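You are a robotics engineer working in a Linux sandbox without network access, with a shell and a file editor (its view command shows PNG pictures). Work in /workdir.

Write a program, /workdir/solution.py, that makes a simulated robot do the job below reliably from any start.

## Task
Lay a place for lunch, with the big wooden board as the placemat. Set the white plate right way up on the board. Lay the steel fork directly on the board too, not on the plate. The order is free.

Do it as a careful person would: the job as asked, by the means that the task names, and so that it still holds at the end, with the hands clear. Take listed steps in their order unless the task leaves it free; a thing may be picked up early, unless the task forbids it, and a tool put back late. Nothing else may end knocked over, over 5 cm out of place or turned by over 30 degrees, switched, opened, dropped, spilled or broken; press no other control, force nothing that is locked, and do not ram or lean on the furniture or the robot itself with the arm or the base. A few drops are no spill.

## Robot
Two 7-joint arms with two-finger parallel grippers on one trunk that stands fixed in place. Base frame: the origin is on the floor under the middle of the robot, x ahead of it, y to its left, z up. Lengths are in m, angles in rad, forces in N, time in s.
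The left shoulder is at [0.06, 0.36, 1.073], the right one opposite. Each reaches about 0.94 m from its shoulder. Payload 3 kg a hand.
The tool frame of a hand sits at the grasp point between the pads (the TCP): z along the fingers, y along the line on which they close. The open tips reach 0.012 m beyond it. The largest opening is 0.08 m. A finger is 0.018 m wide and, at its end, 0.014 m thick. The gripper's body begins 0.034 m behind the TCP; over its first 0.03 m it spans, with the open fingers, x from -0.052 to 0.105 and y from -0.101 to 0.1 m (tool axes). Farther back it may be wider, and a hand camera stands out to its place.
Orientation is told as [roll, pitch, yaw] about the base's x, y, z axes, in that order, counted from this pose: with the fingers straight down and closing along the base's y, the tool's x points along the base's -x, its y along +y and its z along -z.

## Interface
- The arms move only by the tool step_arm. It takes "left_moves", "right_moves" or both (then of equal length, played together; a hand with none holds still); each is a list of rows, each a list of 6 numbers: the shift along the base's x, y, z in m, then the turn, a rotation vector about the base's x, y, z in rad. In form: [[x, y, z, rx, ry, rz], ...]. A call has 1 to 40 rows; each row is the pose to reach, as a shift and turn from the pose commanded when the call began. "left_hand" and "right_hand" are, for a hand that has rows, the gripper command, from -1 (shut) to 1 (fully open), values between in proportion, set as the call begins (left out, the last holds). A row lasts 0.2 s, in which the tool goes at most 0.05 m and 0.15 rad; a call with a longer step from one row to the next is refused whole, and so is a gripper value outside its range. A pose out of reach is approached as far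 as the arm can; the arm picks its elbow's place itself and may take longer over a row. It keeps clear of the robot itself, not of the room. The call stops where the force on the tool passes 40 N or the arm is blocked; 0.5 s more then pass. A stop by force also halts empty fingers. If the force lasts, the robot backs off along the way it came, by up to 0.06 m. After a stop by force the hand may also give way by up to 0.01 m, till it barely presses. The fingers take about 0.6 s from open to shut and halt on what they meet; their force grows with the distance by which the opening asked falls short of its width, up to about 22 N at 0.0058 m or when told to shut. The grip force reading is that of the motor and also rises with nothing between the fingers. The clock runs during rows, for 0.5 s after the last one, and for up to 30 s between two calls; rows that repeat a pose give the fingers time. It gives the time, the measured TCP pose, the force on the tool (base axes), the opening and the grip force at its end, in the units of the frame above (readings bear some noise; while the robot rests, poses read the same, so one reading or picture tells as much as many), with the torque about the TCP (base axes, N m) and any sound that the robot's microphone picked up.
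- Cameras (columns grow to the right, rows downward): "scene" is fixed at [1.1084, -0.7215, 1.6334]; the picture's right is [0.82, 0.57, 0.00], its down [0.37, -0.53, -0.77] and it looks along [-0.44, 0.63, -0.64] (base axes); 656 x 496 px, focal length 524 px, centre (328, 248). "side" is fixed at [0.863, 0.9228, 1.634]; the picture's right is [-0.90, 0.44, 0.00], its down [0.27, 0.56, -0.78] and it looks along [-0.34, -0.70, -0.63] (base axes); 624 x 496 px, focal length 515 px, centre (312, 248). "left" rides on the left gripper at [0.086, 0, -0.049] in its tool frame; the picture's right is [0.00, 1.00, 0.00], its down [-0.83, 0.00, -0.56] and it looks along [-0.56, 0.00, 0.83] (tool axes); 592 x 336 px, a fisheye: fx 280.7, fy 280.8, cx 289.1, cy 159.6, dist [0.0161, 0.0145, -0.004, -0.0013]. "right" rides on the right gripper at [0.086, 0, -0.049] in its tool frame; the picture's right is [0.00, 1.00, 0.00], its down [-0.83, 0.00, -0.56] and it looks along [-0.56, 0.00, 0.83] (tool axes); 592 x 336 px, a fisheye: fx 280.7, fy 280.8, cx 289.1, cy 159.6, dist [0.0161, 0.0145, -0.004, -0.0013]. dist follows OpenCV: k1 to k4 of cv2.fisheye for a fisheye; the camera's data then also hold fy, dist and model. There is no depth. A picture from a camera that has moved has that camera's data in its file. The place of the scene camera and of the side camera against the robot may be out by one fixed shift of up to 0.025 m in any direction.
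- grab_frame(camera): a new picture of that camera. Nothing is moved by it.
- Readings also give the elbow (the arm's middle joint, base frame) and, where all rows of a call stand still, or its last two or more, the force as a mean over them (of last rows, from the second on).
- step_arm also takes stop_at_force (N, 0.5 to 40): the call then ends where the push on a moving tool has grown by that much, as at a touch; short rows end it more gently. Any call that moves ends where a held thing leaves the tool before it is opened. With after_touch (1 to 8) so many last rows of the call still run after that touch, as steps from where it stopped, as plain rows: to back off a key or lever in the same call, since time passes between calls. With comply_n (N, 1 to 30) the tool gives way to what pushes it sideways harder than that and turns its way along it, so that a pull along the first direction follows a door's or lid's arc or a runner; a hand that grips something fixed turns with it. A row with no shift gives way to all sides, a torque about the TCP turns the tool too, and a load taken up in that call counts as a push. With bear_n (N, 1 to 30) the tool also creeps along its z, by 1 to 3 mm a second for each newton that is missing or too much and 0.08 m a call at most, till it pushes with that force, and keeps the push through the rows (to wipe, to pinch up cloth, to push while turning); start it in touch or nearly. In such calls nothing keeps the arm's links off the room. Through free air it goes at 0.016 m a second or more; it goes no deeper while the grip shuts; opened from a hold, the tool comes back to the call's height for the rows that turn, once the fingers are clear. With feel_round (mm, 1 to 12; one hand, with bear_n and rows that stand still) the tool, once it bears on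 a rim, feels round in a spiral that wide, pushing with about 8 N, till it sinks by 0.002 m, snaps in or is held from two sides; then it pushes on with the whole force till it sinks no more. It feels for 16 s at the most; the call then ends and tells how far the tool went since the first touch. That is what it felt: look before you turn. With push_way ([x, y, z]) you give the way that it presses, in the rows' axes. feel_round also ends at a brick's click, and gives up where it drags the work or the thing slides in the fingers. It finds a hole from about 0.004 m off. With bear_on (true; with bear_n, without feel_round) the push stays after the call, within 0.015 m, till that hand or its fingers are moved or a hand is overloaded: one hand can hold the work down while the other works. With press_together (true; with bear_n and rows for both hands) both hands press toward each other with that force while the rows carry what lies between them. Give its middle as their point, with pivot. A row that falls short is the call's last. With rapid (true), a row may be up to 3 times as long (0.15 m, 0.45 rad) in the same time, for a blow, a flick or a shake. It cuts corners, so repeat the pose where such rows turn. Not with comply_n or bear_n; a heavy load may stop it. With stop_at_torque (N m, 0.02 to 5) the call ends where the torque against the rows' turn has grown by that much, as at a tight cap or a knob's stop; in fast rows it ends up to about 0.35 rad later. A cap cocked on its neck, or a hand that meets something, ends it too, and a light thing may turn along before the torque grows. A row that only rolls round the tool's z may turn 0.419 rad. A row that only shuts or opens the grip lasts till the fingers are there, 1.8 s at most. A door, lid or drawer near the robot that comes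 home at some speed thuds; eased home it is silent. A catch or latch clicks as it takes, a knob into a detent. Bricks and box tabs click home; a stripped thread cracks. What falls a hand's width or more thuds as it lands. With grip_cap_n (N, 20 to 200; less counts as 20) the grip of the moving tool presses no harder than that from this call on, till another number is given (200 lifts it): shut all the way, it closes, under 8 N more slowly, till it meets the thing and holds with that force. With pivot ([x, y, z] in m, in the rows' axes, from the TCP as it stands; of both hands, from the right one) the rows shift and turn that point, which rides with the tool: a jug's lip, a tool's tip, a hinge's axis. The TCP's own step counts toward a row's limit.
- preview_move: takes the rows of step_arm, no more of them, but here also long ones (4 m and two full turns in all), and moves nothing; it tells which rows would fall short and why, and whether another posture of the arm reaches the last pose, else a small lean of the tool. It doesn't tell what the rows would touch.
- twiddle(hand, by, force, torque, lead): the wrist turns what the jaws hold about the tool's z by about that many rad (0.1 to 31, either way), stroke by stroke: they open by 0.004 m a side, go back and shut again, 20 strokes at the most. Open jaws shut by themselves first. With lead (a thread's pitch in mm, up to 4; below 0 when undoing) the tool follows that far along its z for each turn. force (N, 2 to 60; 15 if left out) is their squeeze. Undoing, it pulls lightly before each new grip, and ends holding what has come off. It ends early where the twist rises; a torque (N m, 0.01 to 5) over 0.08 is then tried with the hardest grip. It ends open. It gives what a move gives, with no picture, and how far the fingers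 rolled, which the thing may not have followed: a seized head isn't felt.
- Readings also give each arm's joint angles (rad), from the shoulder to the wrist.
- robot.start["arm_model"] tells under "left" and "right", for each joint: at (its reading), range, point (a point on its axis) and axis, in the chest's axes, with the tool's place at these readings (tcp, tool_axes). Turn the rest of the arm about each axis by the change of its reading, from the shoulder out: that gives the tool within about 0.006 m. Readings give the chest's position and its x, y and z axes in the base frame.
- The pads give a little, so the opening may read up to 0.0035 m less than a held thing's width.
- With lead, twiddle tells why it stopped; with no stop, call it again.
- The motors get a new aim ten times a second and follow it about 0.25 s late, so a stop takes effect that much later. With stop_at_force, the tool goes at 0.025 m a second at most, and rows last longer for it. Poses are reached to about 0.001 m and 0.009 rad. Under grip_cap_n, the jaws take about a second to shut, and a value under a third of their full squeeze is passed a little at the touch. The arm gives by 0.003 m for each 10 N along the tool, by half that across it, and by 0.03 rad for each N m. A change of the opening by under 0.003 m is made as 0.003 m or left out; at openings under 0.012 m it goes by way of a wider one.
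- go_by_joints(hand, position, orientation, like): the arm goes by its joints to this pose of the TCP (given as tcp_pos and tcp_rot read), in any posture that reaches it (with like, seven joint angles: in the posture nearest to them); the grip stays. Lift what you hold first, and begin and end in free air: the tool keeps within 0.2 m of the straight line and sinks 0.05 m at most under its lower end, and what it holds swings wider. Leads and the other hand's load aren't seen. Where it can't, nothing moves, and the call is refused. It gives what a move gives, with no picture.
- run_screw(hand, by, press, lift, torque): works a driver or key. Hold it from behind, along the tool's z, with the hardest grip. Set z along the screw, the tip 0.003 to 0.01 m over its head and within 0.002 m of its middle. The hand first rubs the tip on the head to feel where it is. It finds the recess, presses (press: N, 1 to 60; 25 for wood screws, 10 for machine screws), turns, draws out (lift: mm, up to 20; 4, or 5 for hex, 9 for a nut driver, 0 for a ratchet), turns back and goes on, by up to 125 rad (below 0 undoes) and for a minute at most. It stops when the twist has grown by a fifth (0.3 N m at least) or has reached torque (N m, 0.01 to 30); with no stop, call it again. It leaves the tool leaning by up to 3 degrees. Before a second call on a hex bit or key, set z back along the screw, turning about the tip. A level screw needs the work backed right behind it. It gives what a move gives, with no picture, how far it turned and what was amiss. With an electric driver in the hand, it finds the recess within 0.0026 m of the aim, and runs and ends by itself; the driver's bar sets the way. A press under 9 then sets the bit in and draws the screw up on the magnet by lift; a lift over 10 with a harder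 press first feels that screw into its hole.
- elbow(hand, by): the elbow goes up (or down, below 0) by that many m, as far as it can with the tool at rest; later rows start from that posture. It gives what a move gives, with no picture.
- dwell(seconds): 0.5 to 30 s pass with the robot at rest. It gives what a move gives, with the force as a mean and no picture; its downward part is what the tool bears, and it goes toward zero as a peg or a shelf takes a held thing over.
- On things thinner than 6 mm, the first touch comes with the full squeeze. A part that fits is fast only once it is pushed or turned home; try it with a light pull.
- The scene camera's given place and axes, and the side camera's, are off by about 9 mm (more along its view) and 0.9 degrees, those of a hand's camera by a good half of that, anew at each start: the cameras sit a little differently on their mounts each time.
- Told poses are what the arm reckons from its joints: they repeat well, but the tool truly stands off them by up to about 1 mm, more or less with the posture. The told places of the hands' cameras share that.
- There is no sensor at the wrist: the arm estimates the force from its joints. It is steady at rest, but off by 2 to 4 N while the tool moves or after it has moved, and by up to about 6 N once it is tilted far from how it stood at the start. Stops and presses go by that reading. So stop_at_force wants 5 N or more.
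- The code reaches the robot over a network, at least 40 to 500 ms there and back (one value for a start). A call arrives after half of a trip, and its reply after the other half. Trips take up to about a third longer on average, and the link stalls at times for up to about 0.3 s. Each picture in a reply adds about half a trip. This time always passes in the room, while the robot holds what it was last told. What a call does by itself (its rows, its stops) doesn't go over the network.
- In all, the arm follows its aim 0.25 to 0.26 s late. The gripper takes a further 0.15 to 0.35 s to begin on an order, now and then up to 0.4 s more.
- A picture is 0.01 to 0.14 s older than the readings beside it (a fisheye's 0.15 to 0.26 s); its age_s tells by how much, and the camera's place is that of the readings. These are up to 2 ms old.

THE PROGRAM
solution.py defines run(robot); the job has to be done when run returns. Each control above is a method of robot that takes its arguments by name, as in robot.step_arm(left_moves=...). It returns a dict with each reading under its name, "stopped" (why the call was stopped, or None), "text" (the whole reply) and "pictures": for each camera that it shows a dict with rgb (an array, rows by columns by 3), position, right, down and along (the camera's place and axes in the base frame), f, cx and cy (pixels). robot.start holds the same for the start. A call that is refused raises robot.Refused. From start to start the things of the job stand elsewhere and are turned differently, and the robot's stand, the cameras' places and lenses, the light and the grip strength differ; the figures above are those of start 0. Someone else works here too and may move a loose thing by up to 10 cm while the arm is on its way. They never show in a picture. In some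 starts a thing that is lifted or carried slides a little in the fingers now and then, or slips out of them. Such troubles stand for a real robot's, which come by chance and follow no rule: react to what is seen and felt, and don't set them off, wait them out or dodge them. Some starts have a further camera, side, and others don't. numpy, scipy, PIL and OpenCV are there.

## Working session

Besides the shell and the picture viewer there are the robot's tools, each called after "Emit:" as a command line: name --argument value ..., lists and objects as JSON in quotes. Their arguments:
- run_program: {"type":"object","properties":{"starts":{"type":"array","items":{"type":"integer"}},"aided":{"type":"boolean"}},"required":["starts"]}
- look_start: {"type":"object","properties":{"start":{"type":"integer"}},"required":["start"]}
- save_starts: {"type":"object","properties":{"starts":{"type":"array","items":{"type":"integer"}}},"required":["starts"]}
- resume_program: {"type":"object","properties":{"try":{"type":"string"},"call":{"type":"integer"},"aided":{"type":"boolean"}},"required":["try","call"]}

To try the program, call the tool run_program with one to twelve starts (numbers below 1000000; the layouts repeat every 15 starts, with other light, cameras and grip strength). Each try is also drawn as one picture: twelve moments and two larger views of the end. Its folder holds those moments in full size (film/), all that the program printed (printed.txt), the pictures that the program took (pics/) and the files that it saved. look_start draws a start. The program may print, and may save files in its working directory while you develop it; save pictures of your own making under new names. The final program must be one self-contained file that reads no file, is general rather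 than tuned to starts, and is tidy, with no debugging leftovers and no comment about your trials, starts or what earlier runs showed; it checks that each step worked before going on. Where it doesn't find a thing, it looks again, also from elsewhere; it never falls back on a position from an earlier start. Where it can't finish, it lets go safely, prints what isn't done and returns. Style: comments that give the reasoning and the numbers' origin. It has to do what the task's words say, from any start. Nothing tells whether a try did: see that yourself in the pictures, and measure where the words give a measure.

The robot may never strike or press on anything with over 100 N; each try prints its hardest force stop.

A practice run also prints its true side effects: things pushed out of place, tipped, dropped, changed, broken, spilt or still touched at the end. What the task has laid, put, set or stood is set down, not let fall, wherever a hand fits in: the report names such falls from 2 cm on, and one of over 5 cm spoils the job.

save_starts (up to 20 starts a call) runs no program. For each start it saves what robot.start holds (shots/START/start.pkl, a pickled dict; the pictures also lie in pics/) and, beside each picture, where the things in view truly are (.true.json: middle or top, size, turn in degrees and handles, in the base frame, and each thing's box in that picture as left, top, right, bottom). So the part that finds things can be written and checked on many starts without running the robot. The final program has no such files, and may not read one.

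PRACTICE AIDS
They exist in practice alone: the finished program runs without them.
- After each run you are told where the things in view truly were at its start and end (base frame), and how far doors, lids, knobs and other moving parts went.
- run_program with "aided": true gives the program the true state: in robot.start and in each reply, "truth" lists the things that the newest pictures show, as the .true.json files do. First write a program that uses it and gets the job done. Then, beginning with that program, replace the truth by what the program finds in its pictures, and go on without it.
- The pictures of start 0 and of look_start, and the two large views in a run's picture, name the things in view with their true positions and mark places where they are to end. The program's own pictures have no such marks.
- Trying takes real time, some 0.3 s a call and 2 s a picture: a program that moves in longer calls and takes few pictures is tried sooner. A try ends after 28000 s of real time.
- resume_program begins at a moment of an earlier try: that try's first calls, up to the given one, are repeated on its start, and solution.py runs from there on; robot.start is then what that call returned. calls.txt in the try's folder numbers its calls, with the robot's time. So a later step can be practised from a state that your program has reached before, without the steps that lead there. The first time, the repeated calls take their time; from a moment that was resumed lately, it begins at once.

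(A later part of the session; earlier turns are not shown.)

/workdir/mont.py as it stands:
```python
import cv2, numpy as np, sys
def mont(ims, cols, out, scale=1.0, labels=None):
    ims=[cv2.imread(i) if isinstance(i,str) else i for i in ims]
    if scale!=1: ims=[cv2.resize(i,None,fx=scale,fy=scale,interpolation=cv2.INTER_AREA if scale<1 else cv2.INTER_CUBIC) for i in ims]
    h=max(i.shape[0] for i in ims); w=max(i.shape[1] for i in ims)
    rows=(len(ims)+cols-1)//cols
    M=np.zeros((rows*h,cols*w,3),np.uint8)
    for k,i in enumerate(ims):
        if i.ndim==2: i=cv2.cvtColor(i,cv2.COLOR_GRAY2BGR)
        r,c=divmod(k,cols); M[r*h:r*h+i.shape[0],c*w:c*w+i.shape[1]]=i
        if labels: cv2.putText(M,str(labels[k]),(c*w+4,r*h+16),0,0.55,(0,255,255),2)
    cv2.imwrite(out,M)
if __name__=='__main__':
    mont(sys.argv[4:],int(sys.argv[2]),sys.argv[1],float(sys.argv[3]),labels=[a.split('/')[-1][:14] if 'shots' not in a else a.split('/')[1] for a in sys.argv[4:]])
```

View /workdir/tmp/a.png

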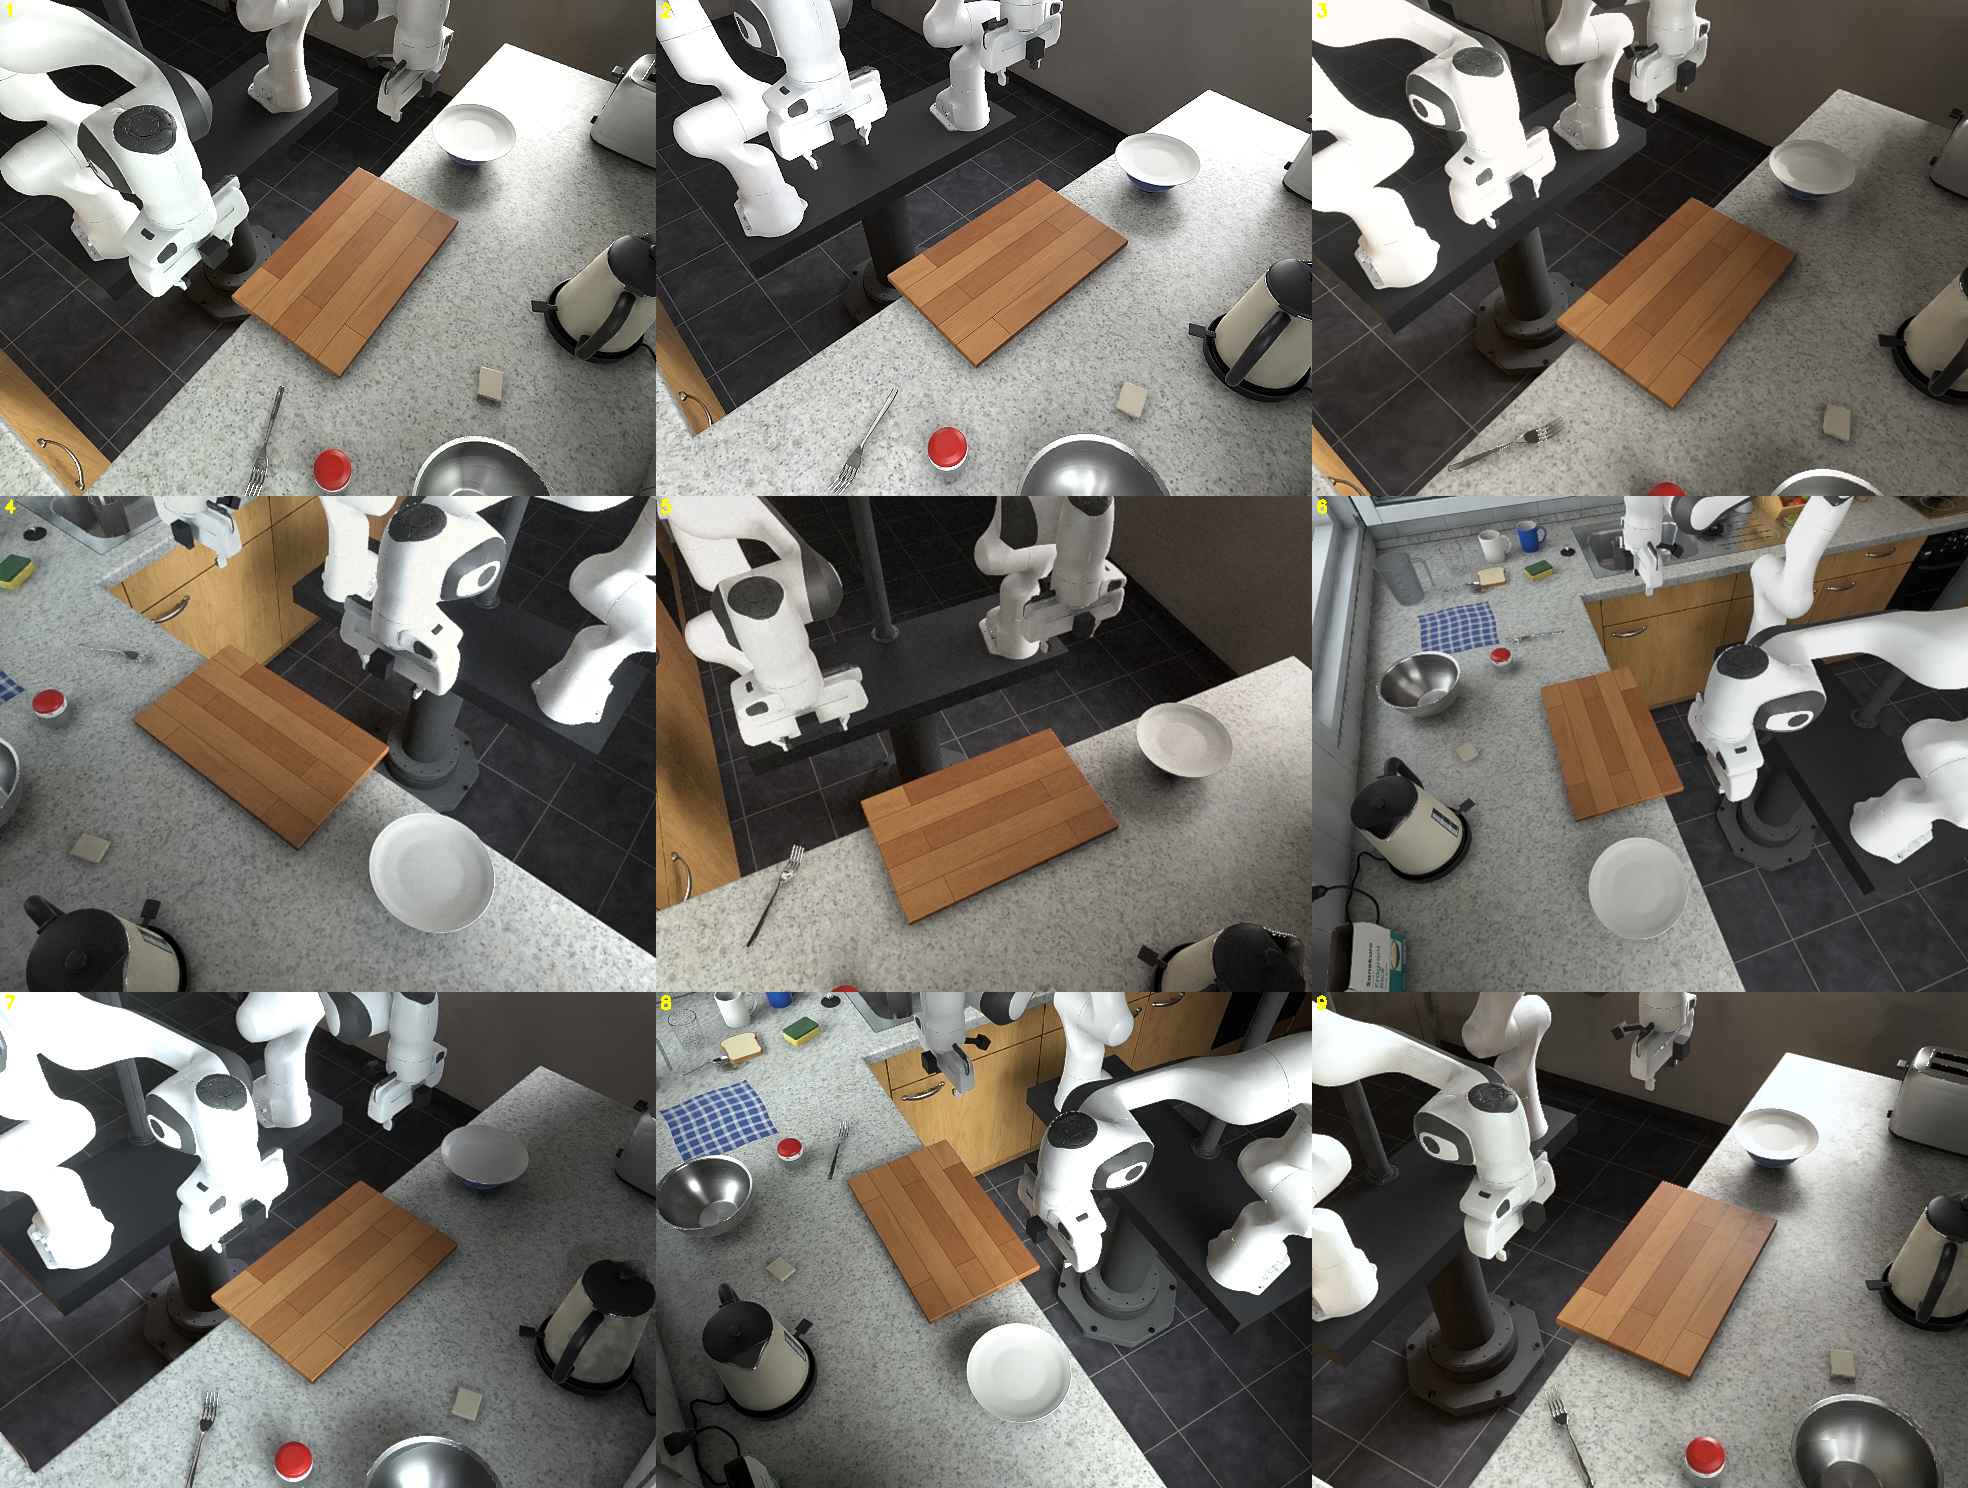

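View /workdir/tmp/b.png

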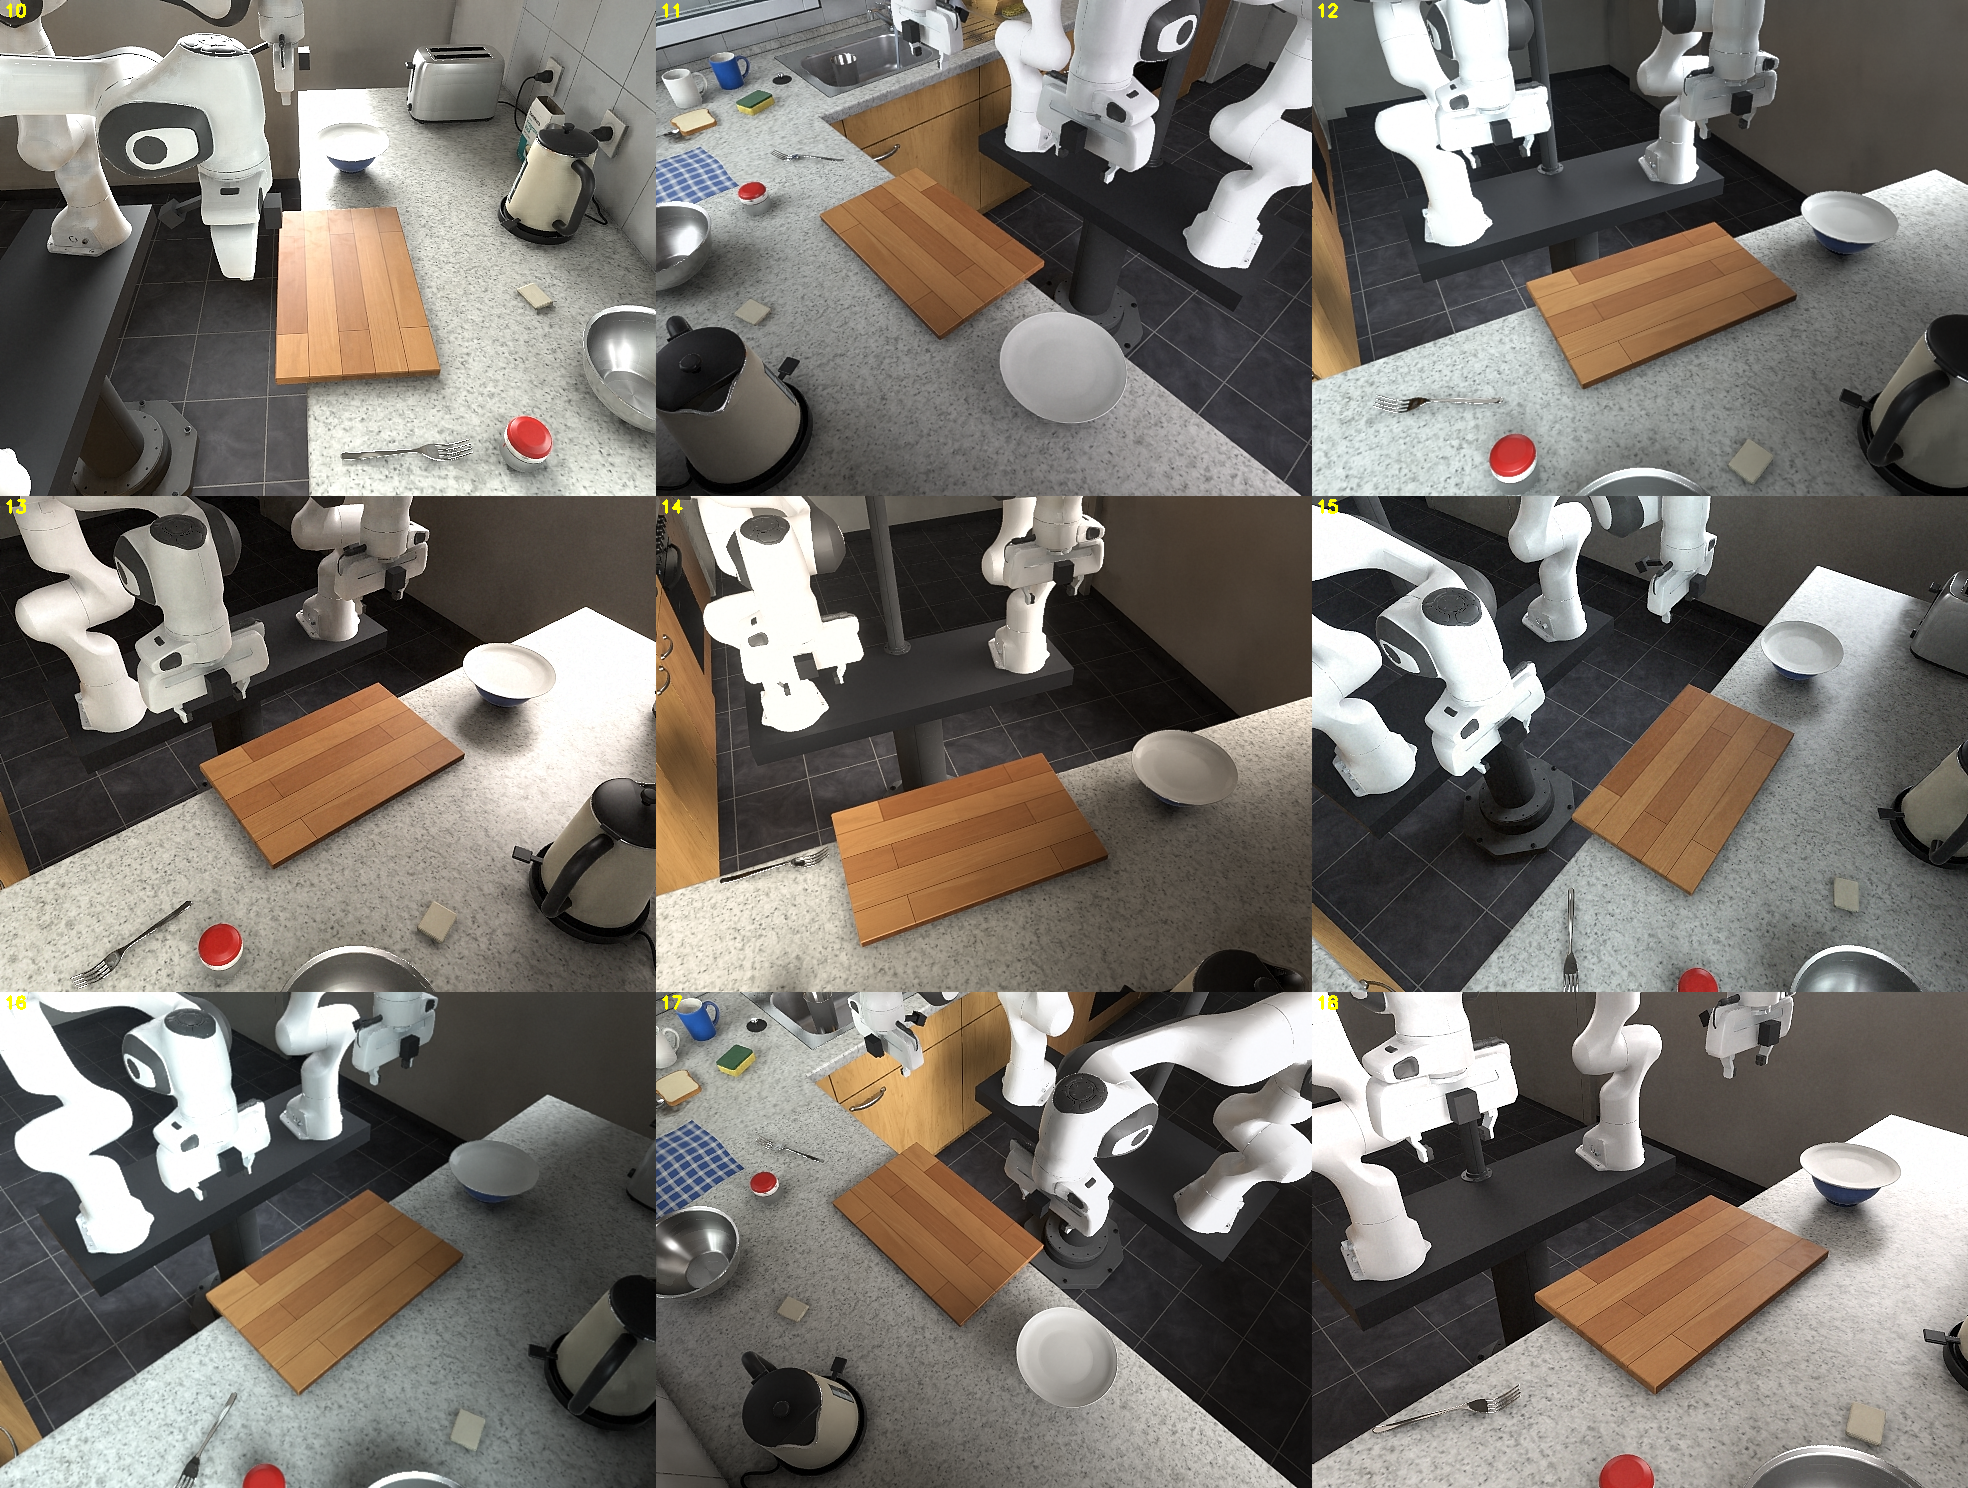

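View /workdir/tmp/c.png

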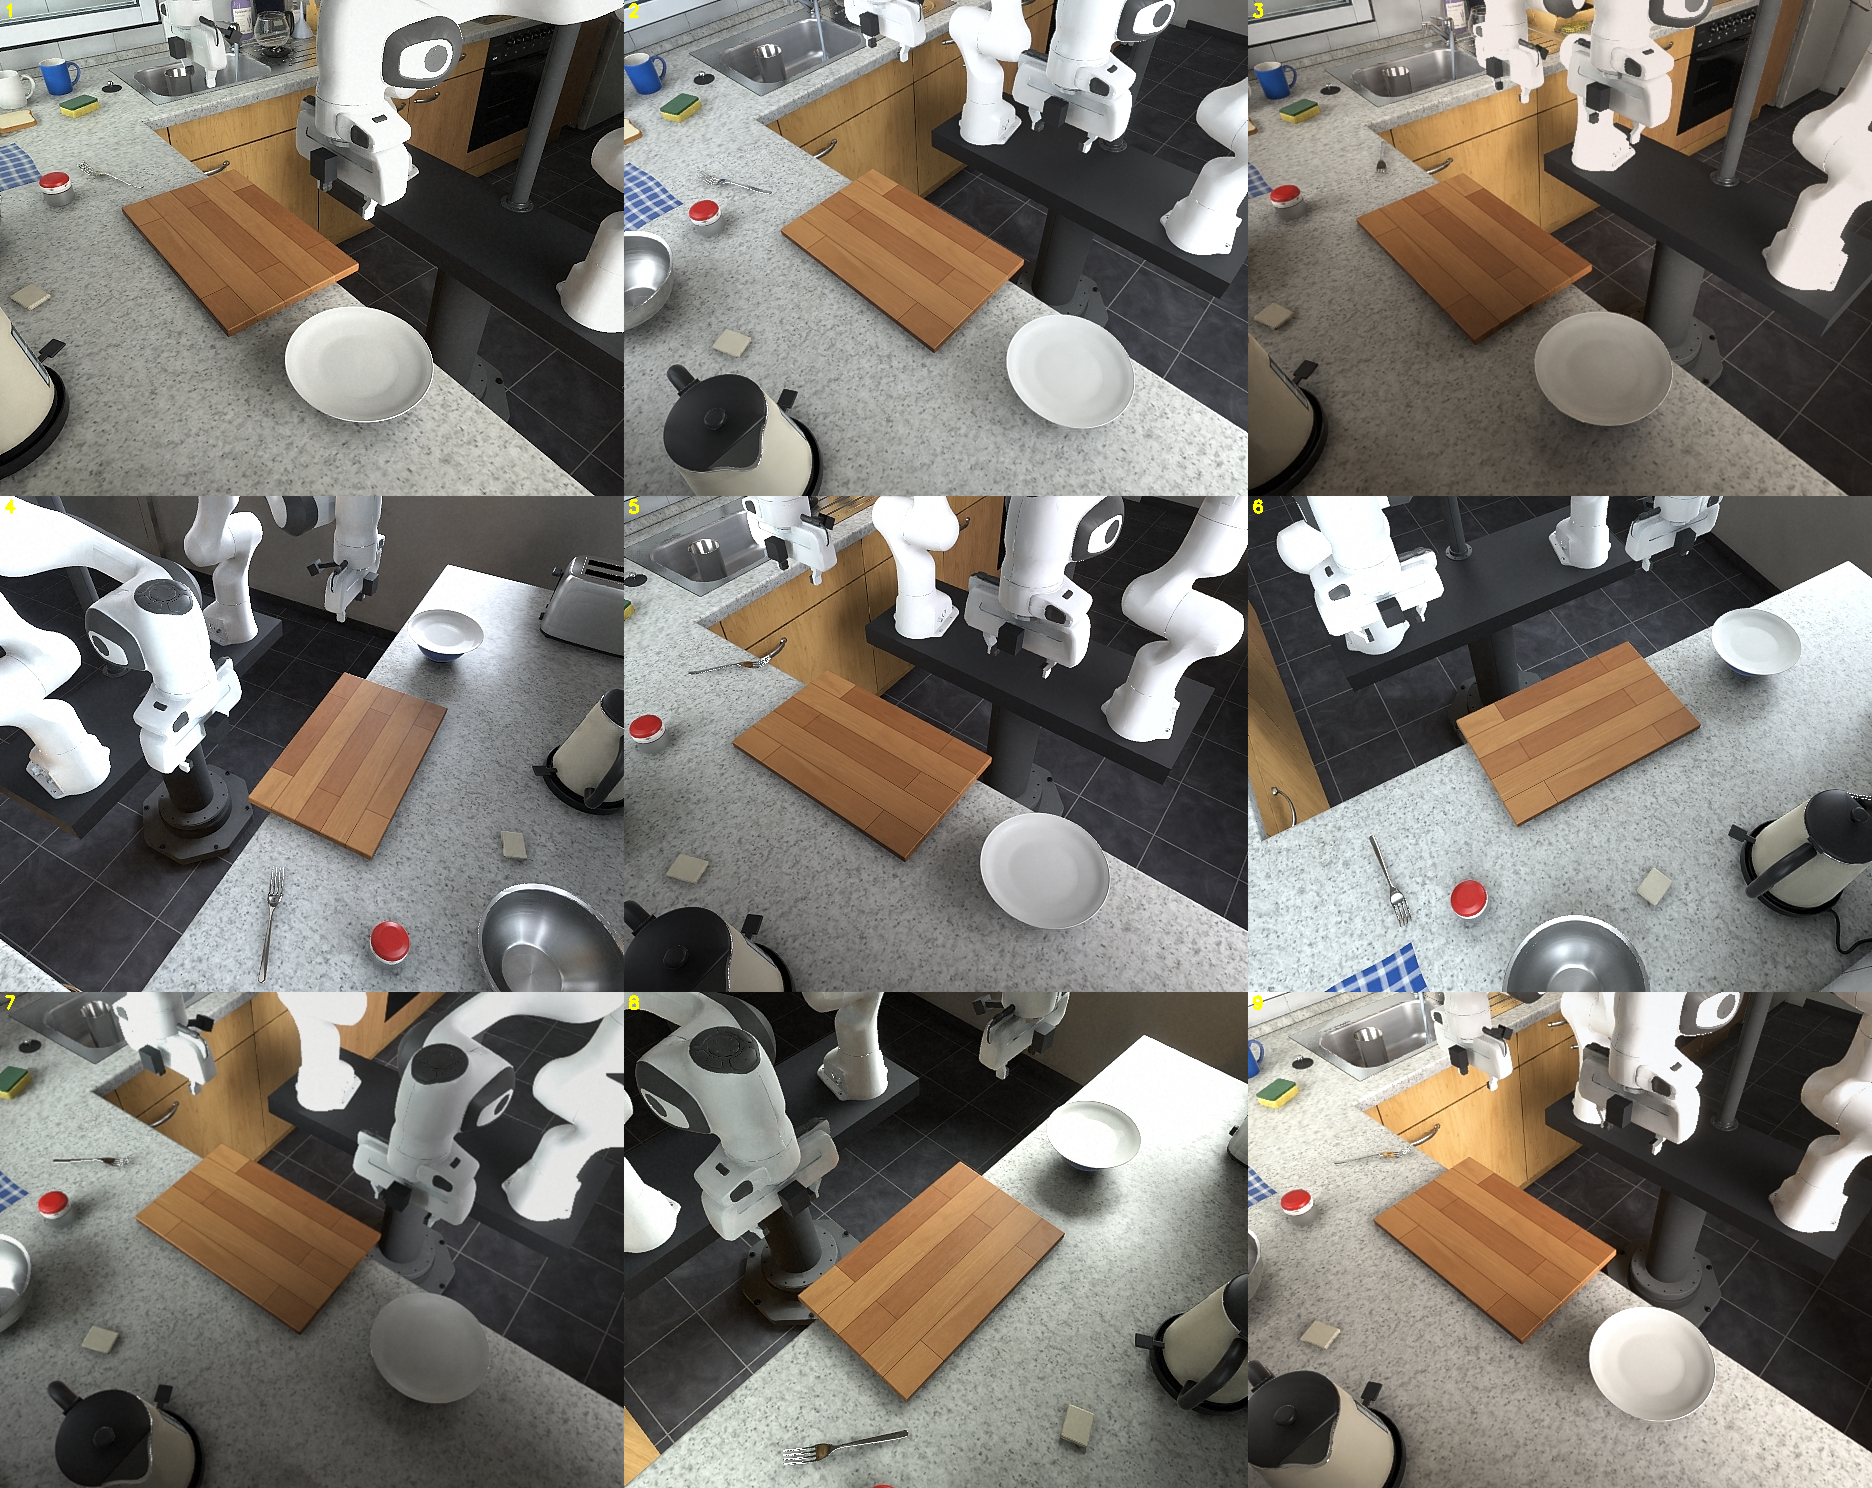

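```bash
cd /workdir; cat > lib0.py <<'E'
import numpy as np, cv2, pickle, os
from scipy.spatial.transform import Rotation as Rot
np.set_printoptions(precision=4, suppress=True, linewidth=160)
R0 = np.diag([-1., 1., -1.])
def Rz(a): return Rot.from_rotvec([0,0,a]).as_matrix()
def Ry(a): return Rot.from_rotvec([0,a,0]).as_matrix()
def Rx(a): return Rot.from_rotvec([a,0,0]).as_matrix()
class Bot:
    def __init__(s, robot):
        s.r = robot; s.last = dict(robot.start); s.log=[]
    def upd(s, rep):
        s.last.update({k:v for k,v in rep.items()}); return rep
    def pose(s, h):
        return np.array(s.last[h+'_tcp_pos']), Rot.from_euler('xyz', s.last[h+'_tcp_rot']).as_matrix() @ R0
    def rows(s, h, p, R, step=0.04, turn=0.13):
        p0, Ra = s.pose(h)
        d = np.array(p)-p0; w = Rot.from_matrix(R@Ra.T).as_rotvec()
        n = max(1,int(np.ceil(max(np.linalg.norm(d)/step, np.linalg.norm(w)/turn))))
        return [list(map(float,np.r_[d,w]*(i+1)/n)) for i in range(n)]
    def go(s, h, p, R, step=0.04, turn=0.13, hold=0, grip=None, **kw):
        rows = s.rows(h,p,R,step,turn); rows += [rows[-1]]*hold
        if grip is not None: kw[h+'_hand']=grip
        rep = s.upd(s.r.step_arm(**{h+'_moves':rows}, **kw)); s.show(h,rep); return rep
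    def rel(s,h,d,n=1,hold=0,grip=None,w=(0,0,0),**kw):
        rows=[list(map(float,np.r_[d,w]*(i+1)/n)) for i in range(n)]; rows += [rows[-1]]*hold
        if grip is not None: kw[h+'_hand']=grip
        rep = s.upd(s.r.step_arm(**{h+'_moves':rows}, **kw)); s.show(h,rep); return rep
    def show(s,h,rep):
        print('t=%.1f'%rep['clock'],h,rep[h+'_tcp_pos'],rep[h+'_tcp_rot'],'F',rep[h+'_wrist_force'],'T',rep[h+'_ft_torque'],'w',rep[h+'_grip_width'],rep[h+'_grasp_force'],'stop',rep['stopped'], list(rep.get('pictures',{})))
    def grab(s, cam, tag=''):
        rep = s.r.grab_frame(camera=cam)
        pic = rep['pictures'][cam]
        s.log.append(dict(cam=cam,tag=tag,pic=pic,state={k:v for k,v in s.last.items() if k not in('pictures','text','truth')},truth=rep.get('truth')))
        return rep
    def save(s): pickle.dump(s.log,open('log.pkl','wb'))
def thing(rep,name):
    t=rep['truth']
    if isinstance(t,dict): t=t.get('things',t)
    for x in t:
        if x['name']==name: return x
def side_R(th, sgn, yaw=0):
    z=np.array([np.cos(th),0,-np.sin(th)]); y=sgn*np.array([np.sin(th),0,np.cos(th)])
    return Rz(yaw)@np.c_[np.cross(y,z),y,z]
E
cat lib0.py > solution.py; cat >> solution.py <<'E'
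def run(robot):
    b=Bot(robot)
    print(os.getcwd(), robot.start['truth'])
    P=np.array(thing(robot.start,'side plate')['centre']); F=np.array(thing(robot.start,'fork')['centre'])
    B=np.array(thing(robot.start,'large chopping board')['centre'])
    # camera straight down
    Rd=Ry(0.594)@R0
    rep=b.go('right',F+[-0.08,0,0.2],Ry(0.3)@R0,hold=1); print(rep['text']); rep=b.grab('right'); print(rep['text'], rep.keys())
    b.go('right',F+[-0.05,0,0.12],R0,hold=1); b.grab('right')
    b.go('right',F+[-0.1,0,0.25],R0,hold=1); b.grab('right')
    b.go('left',P+[-0.1,0,0.2],Ry(0.3)@R0,hold=1); b.grab('left')
    b.go('left',P+[-0.12,0,0.14],R0,hold=1); b.grab('left')
    th=np.radians(25)
    G=P+[-0.1,0,0.008]
    for sgn in (1,-1):
        R=side_R(th,sgn)
        rep=robot.preview_move(left_moves=b.rows('left',G-0.08*R[:,2]+[0,0,0.05],R)); print(sgn,rep['text'],rep.keys())
    R=side_R(th,1)
    b.go('left',G-0.08*R[:,2]+[0,0,0.05],R,hold=1); b.grab('left'); print(b.last['left_joint angles'])
    b.go('left',G-0.05*R[:,2],R,hold=1); b.grab('left'); b.grab('scene'); b.grab('side')
    b.go('left',G+[-0.09,0,-0.025],R,hold=1); b.grab('left'); print(b.last['left_joint angles'])
    b.save()
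E
```

```text
(no output)
```

Emit:
run_program --starts '[2]' --aided true

```text
start 2: the program ran to its end; ended at 24 s after 20 calls; force stops 0; side effects: none; picture: runs/002_start2/film.png
truly, at the start (base frame, m): side plate middle [0.77, 0.35, 0.982], turned -180.0 degrees; large chopping board middle [0.72, -0.085, 0.919], turned -90.0 degrees; fork middle [0.834, -0.53, 0.921], turned -65.0 degrees; cereal bowl middle [0.77, 0.35, 0.944], turned -180.0 degrees
truly, at the end (base frame, m): side plate middle [0.77, 0.35, 0.982], turned -180.0 degrees; large chopping board middle [0.72, -0.085, 0.919], turned -90.0 degrees; fork middle [0.834, -0.53, 0.921], turned -65.0 degrees; cereal bowl middle [0.77, 0.35, 0.944], turned -180.0 degrees; dial middle [0.95, -0.45, 0.958], turned to 0.0 degrees (shut 0.0, open 355.0); kitchen timer middle [0.95, -0.45, 0.927], turned -90.0 degrees; shallow drawer middle [0.841, 0.085, 0.775], slid to 0.0 (shut 0.0, open 0.37)
truly, parts that move: dial turns from 0 (shut) to 355 (open) degrees: 0 at the start, 0 to 0 on the way, 0 at the end; shallow drawer slides from 0 (shut) to 370 (open) mm: 0 at the start, 0 to 0 on the way, 0 at the end
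op_z': [0.91, 0.932], 'handles': [[0.822, -0.505, 0.917]]}, {'name': 'cereal bowl', 'centre': [0.77, 0.35, 0.944], 'size': [0.15, 0.148, 0.068], 'yaw': -180.0, 'tilt': 0, 'foot_top_z': [0.91, 0.978]}]
t=3.0 right [0.7364, -0.5144, 1.126] [0.0, 0.276, 0.003] F [-0.3, -0.5, 0.0] T [0.08, -0.04, -0.04] w 0.0799 0.1 stop None []
clock: 3.0
left_tcp_pos: [0.51, 0.1305, 1.1949]
left_tcp_rot: [0.0, 0.0, 0.0]
left_wrist_force: [0.7, -0.6, 1.0]
left_ft_torque: [-0.01, 0.0, 0.17]
left_grip_width: 0.0799
left_grasp_force: 0.1
left_joint angles: [0.368, -0.182, 0.094, 1.955, 0.017, 1.367, 0.457]
left_elbow: [0.0791, 0.3441, 1.399]
right_tcp_pos: [0.7364, -0.5144, 1.126]
right_tcp_rot: [0.0, 0.276, 0.003]
right_wrist_force: [-0.3, -0.5, 0.0]
right_ft_torque: [0.08, -0.04, -0.04]
right_grip_width: 0.0799
right_grasp_force: 0.1
right_joint angles: [-0.188, 0.974, -0.065, 0.374, -0.012, 2.063, -0.239]
right_elbow: [0.361, -0.4231, 1.1831]
right hand out of reach, approached as far as the arm can: row 9 (row 9: the arm is stretched; short by 0.025 m and 0.017 rad)
right joints allow a turn about the tool's z of: [2.269, -3.491]
chest position: [0.0001, -0.0004, 1.0729]
chest axes: [[1.0, 0.0, -0.0001], [0.0, 1.0, 0.0], [0.0001, 0.0, 1.0]]
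taken dict_keys(['stopped', 'text', 'taken', 'truth', 'pictures'])
t=5.5 right [0.7829, -0.5297, 1.0416] [0.0, 0.004, -0.004] F [0.2, 0.0, -0.8] T [0.05, -0.14, 0.0] w 0.0799 0.1 stop None []
t=8.0 right [0.7345, -0.5302, 1.1713] [0.0, 0.002, -0.004] F [-0.8, -0.7, -0.4] T [0.0, 0.03, 0.0] w 0.0799 0.3 stop None []
t=10.9 left [0.6697, 0.3506, 1.1819] [-0.002, 0.303, -0.002] F [-1.8, -0.9, 2.3] T [0.13, -0.32, -0.06] w 0.0799 0.1 stop None []
t=13.2 left [0.6502, 0.3495, 1.122] [0.0, -0.005, 0.002] F [-1.4, -3.1, 1.5] T [0.23, -0.17, 0.02] w 0.0799 0.1 stop None []
1 every row is in reach dict_keys(['stopped', 'text', 'every row is in reach', 'truth', 'pictures'])
-1 every row is in reach dict_keys(['stopped', 'text', 'every row is in reach', 'truth', 'pictures'])
t=18.6 left [0.5977, 0.3498, 1.0738] [1.138, 0.0, -1.569] F [-1.3, -2.3, 2.1] T [-0.31, 0.45, 0.34] w 0.0799 0.2 stop None []
[0.709, -0.234, -0.726, 2.386, -2.848, 0.22, 1.145]
t=20.7 left [0.6245, 0.35, 1.0112] [1.138, -0.002, -1.569] F [0.8, -1.7, 3.3] T [-0.32, 0.65, 0.4] w 0.0799 0.0 stop None []
t=23.6 left [0.5804, 0.3498, 0.9651] [1.131, 0.005, -1.567] F [-2.2, -2.4, 1.1] T [-0.29, 0.37, 0.36] w 0.0799 0.0 stop None []
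[1.478, -0.518, -1.555, 2.557, -2.852, 0.579, 0.82]
```

```bash
cd /workdir; ls -R runs/002_start2 | head -60; head -c 400 runs/002_start2/printed.txt; echo; cat runs/002_start2/calls.txt | cut -c1-150 | head -8; python3 mont.py tmp/a.png 3 1 $(ls runs/002_start2/pics/*.png | grep -v 000_)
```

```text
runs/002_start2:
calls.txt
film
film.png
log.pkl
pics
printed.txt
solution.py

runs/002_start2/film:
00_0s.png
01_0s.png
02_6s.png
03_6s.png
04_11s.png
05_11s.png
06_19s.png
07_19s.png
08_22s.png
09_22s.png
10_24s.png
11_24s.png

runs/002_start2/pics:
000_left.json
000_left.png
000_right.json
000_right.png
000_scene.json
000_scene.png
000_side.json
000_side.png
002_right.json
002_right.png
005_right.json
005_right.png
007_right.json
007_right.png
010_left.json
010_left.png
012_left.json
012_left.png
017_left.json
017_left.png
019_left.json
019_left.png
020_scene.json
020_scene.png
021_side.json
021_side.png
023_left.json
023_left.png
/workdir/runs/002_start2 [{'name': 'side plate', 'centre': [0.77, 0.35, 0.982], 'size': [0.2, 0.197, 0.02], 'yaw': -180.0, 'tilt': 0, 'foot_top_z': [0.972, 0.992]}, {'name': 'large chopping board', 'centre': [0.72, -0.085, 0.919], 'size': [0.455, 0.018, 0.282], 'yaw': -90.0, 'tilt': 90, 'foot_top_z': [0.91, 0.928]}, {'name': 'fork', 'centre': [0.834, -0.53, 0.921], 'size': [0.195, 0.025, 0.022], '
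1 3.0 s step_arm
2 3.3 s grab_frame
3 5.5 s step_arm
4 5.9 s grab_frame
5 8.0 s step_arm
6 8.4 s grab_frame
7 10.9 s step_arm
8 11.3 s grab_frame
```

View /workdir/tmp/a.png

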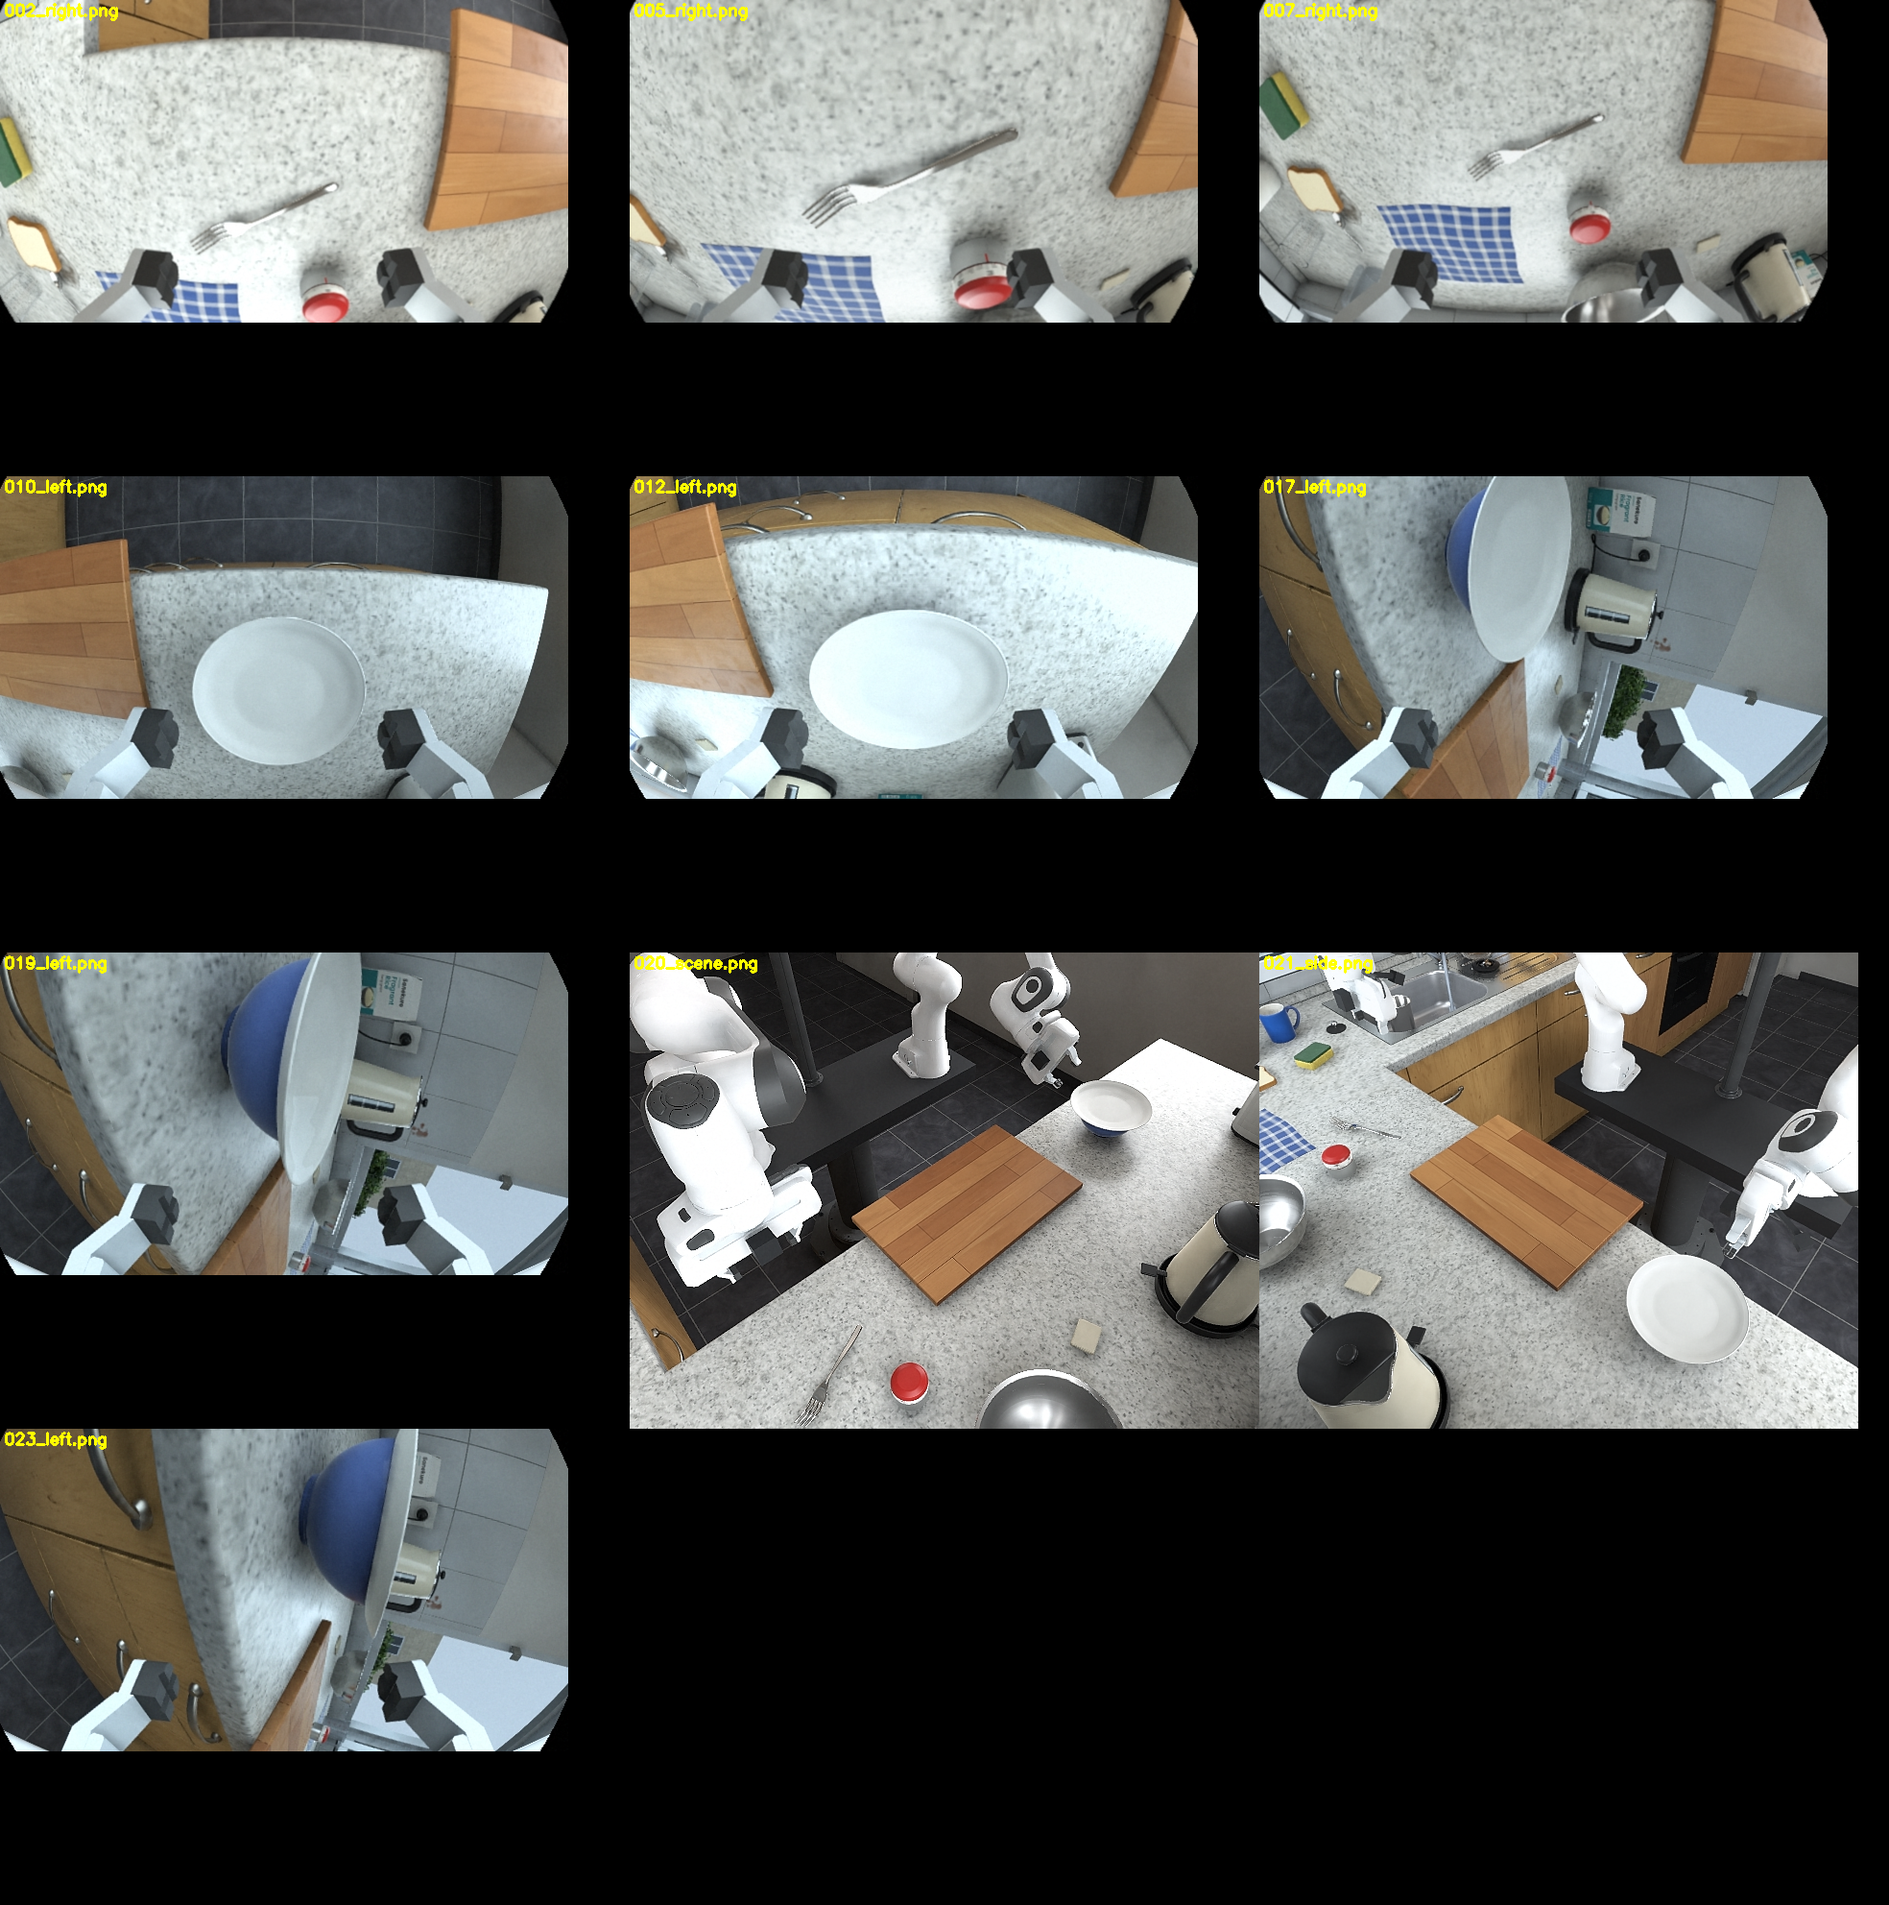

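```bash
cd /workdir; cat > geo.py <<'E'
import numpy as np, cv2
def project(c, P):
    P=np.asarray(P,float); d=P-c['position']
    x,y,z=d@c['right'],d@c['down'],d@c['along']
    if c.get('model')=='fisheye':
        r=np.hypot(x,y)+1e-12; t=np.arctan2(r,z); k=c['dist']
        td=t*(1+k[0]*t**2+k[1]*t**4+k[2]*t**6+k[3]*t**8)
        return np.stack([c['cx']+c['f']*td*x/r, c['cy']+c['fy']*td*y/r],-1)
    return np.stack([c['cx']+c['f']*x/z, c['cy']+c['f']*y/z],-1)
E
python3 -c "
import pickle,cv2,numpy as np
from geo import *
from mont import mont
L=pickle.load(open('runs/002_start2/log.pkl','rb'))
out=[]
for e in (L[-1],L[6]):
  c=e['pic']
  # virtual upright pinhole view looking along +x
  W,H=1400,420; f=1100
  u,v=np.meshgrid(np.arange(W)-W/2,np.arange(H)-H/2)
  a=np.array([0.77,0.35,0.975])-c['position']; a/=np.linalg.norm(a); r=np.cross(a,[0,0,1]); r/=np.linalg.norm(r); d=np.cross(a,r)
  P=c['position']+a+u[...,None]/f*r+v[...,None]/f*d
  m=project(c,P).astype(np.float32)
  im=cv2.remap(c['rgb'][...,::-1].copy(),m[...,0],m[...,1],cv2.INTER_CUBIC)
  im=np.clip(im*1.5,0,255).astype(np.uint8)
  for rad,z in((0.1,0.992),(0.075,0.978)):
    t=np.linspace(0,2*np.pi,60); Q=np.c_[0.77+rad*np.cos(t),0.35+rad*np.sin(t),0*t+z]-c['position']
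    for q in Q: cv2.circle(im,(int(W/2+f*(q@r)/(q@a)),int(H/2+f*(q@d)/(q@a))),1,(0,0,255),-1)
  out.append(im); print(c['position'])
mont(out,1,'tmp/a.png')
"
```

```text
[0.536  0.4356 0.986 ]
[0.5802 0.4353 1.0314]
```

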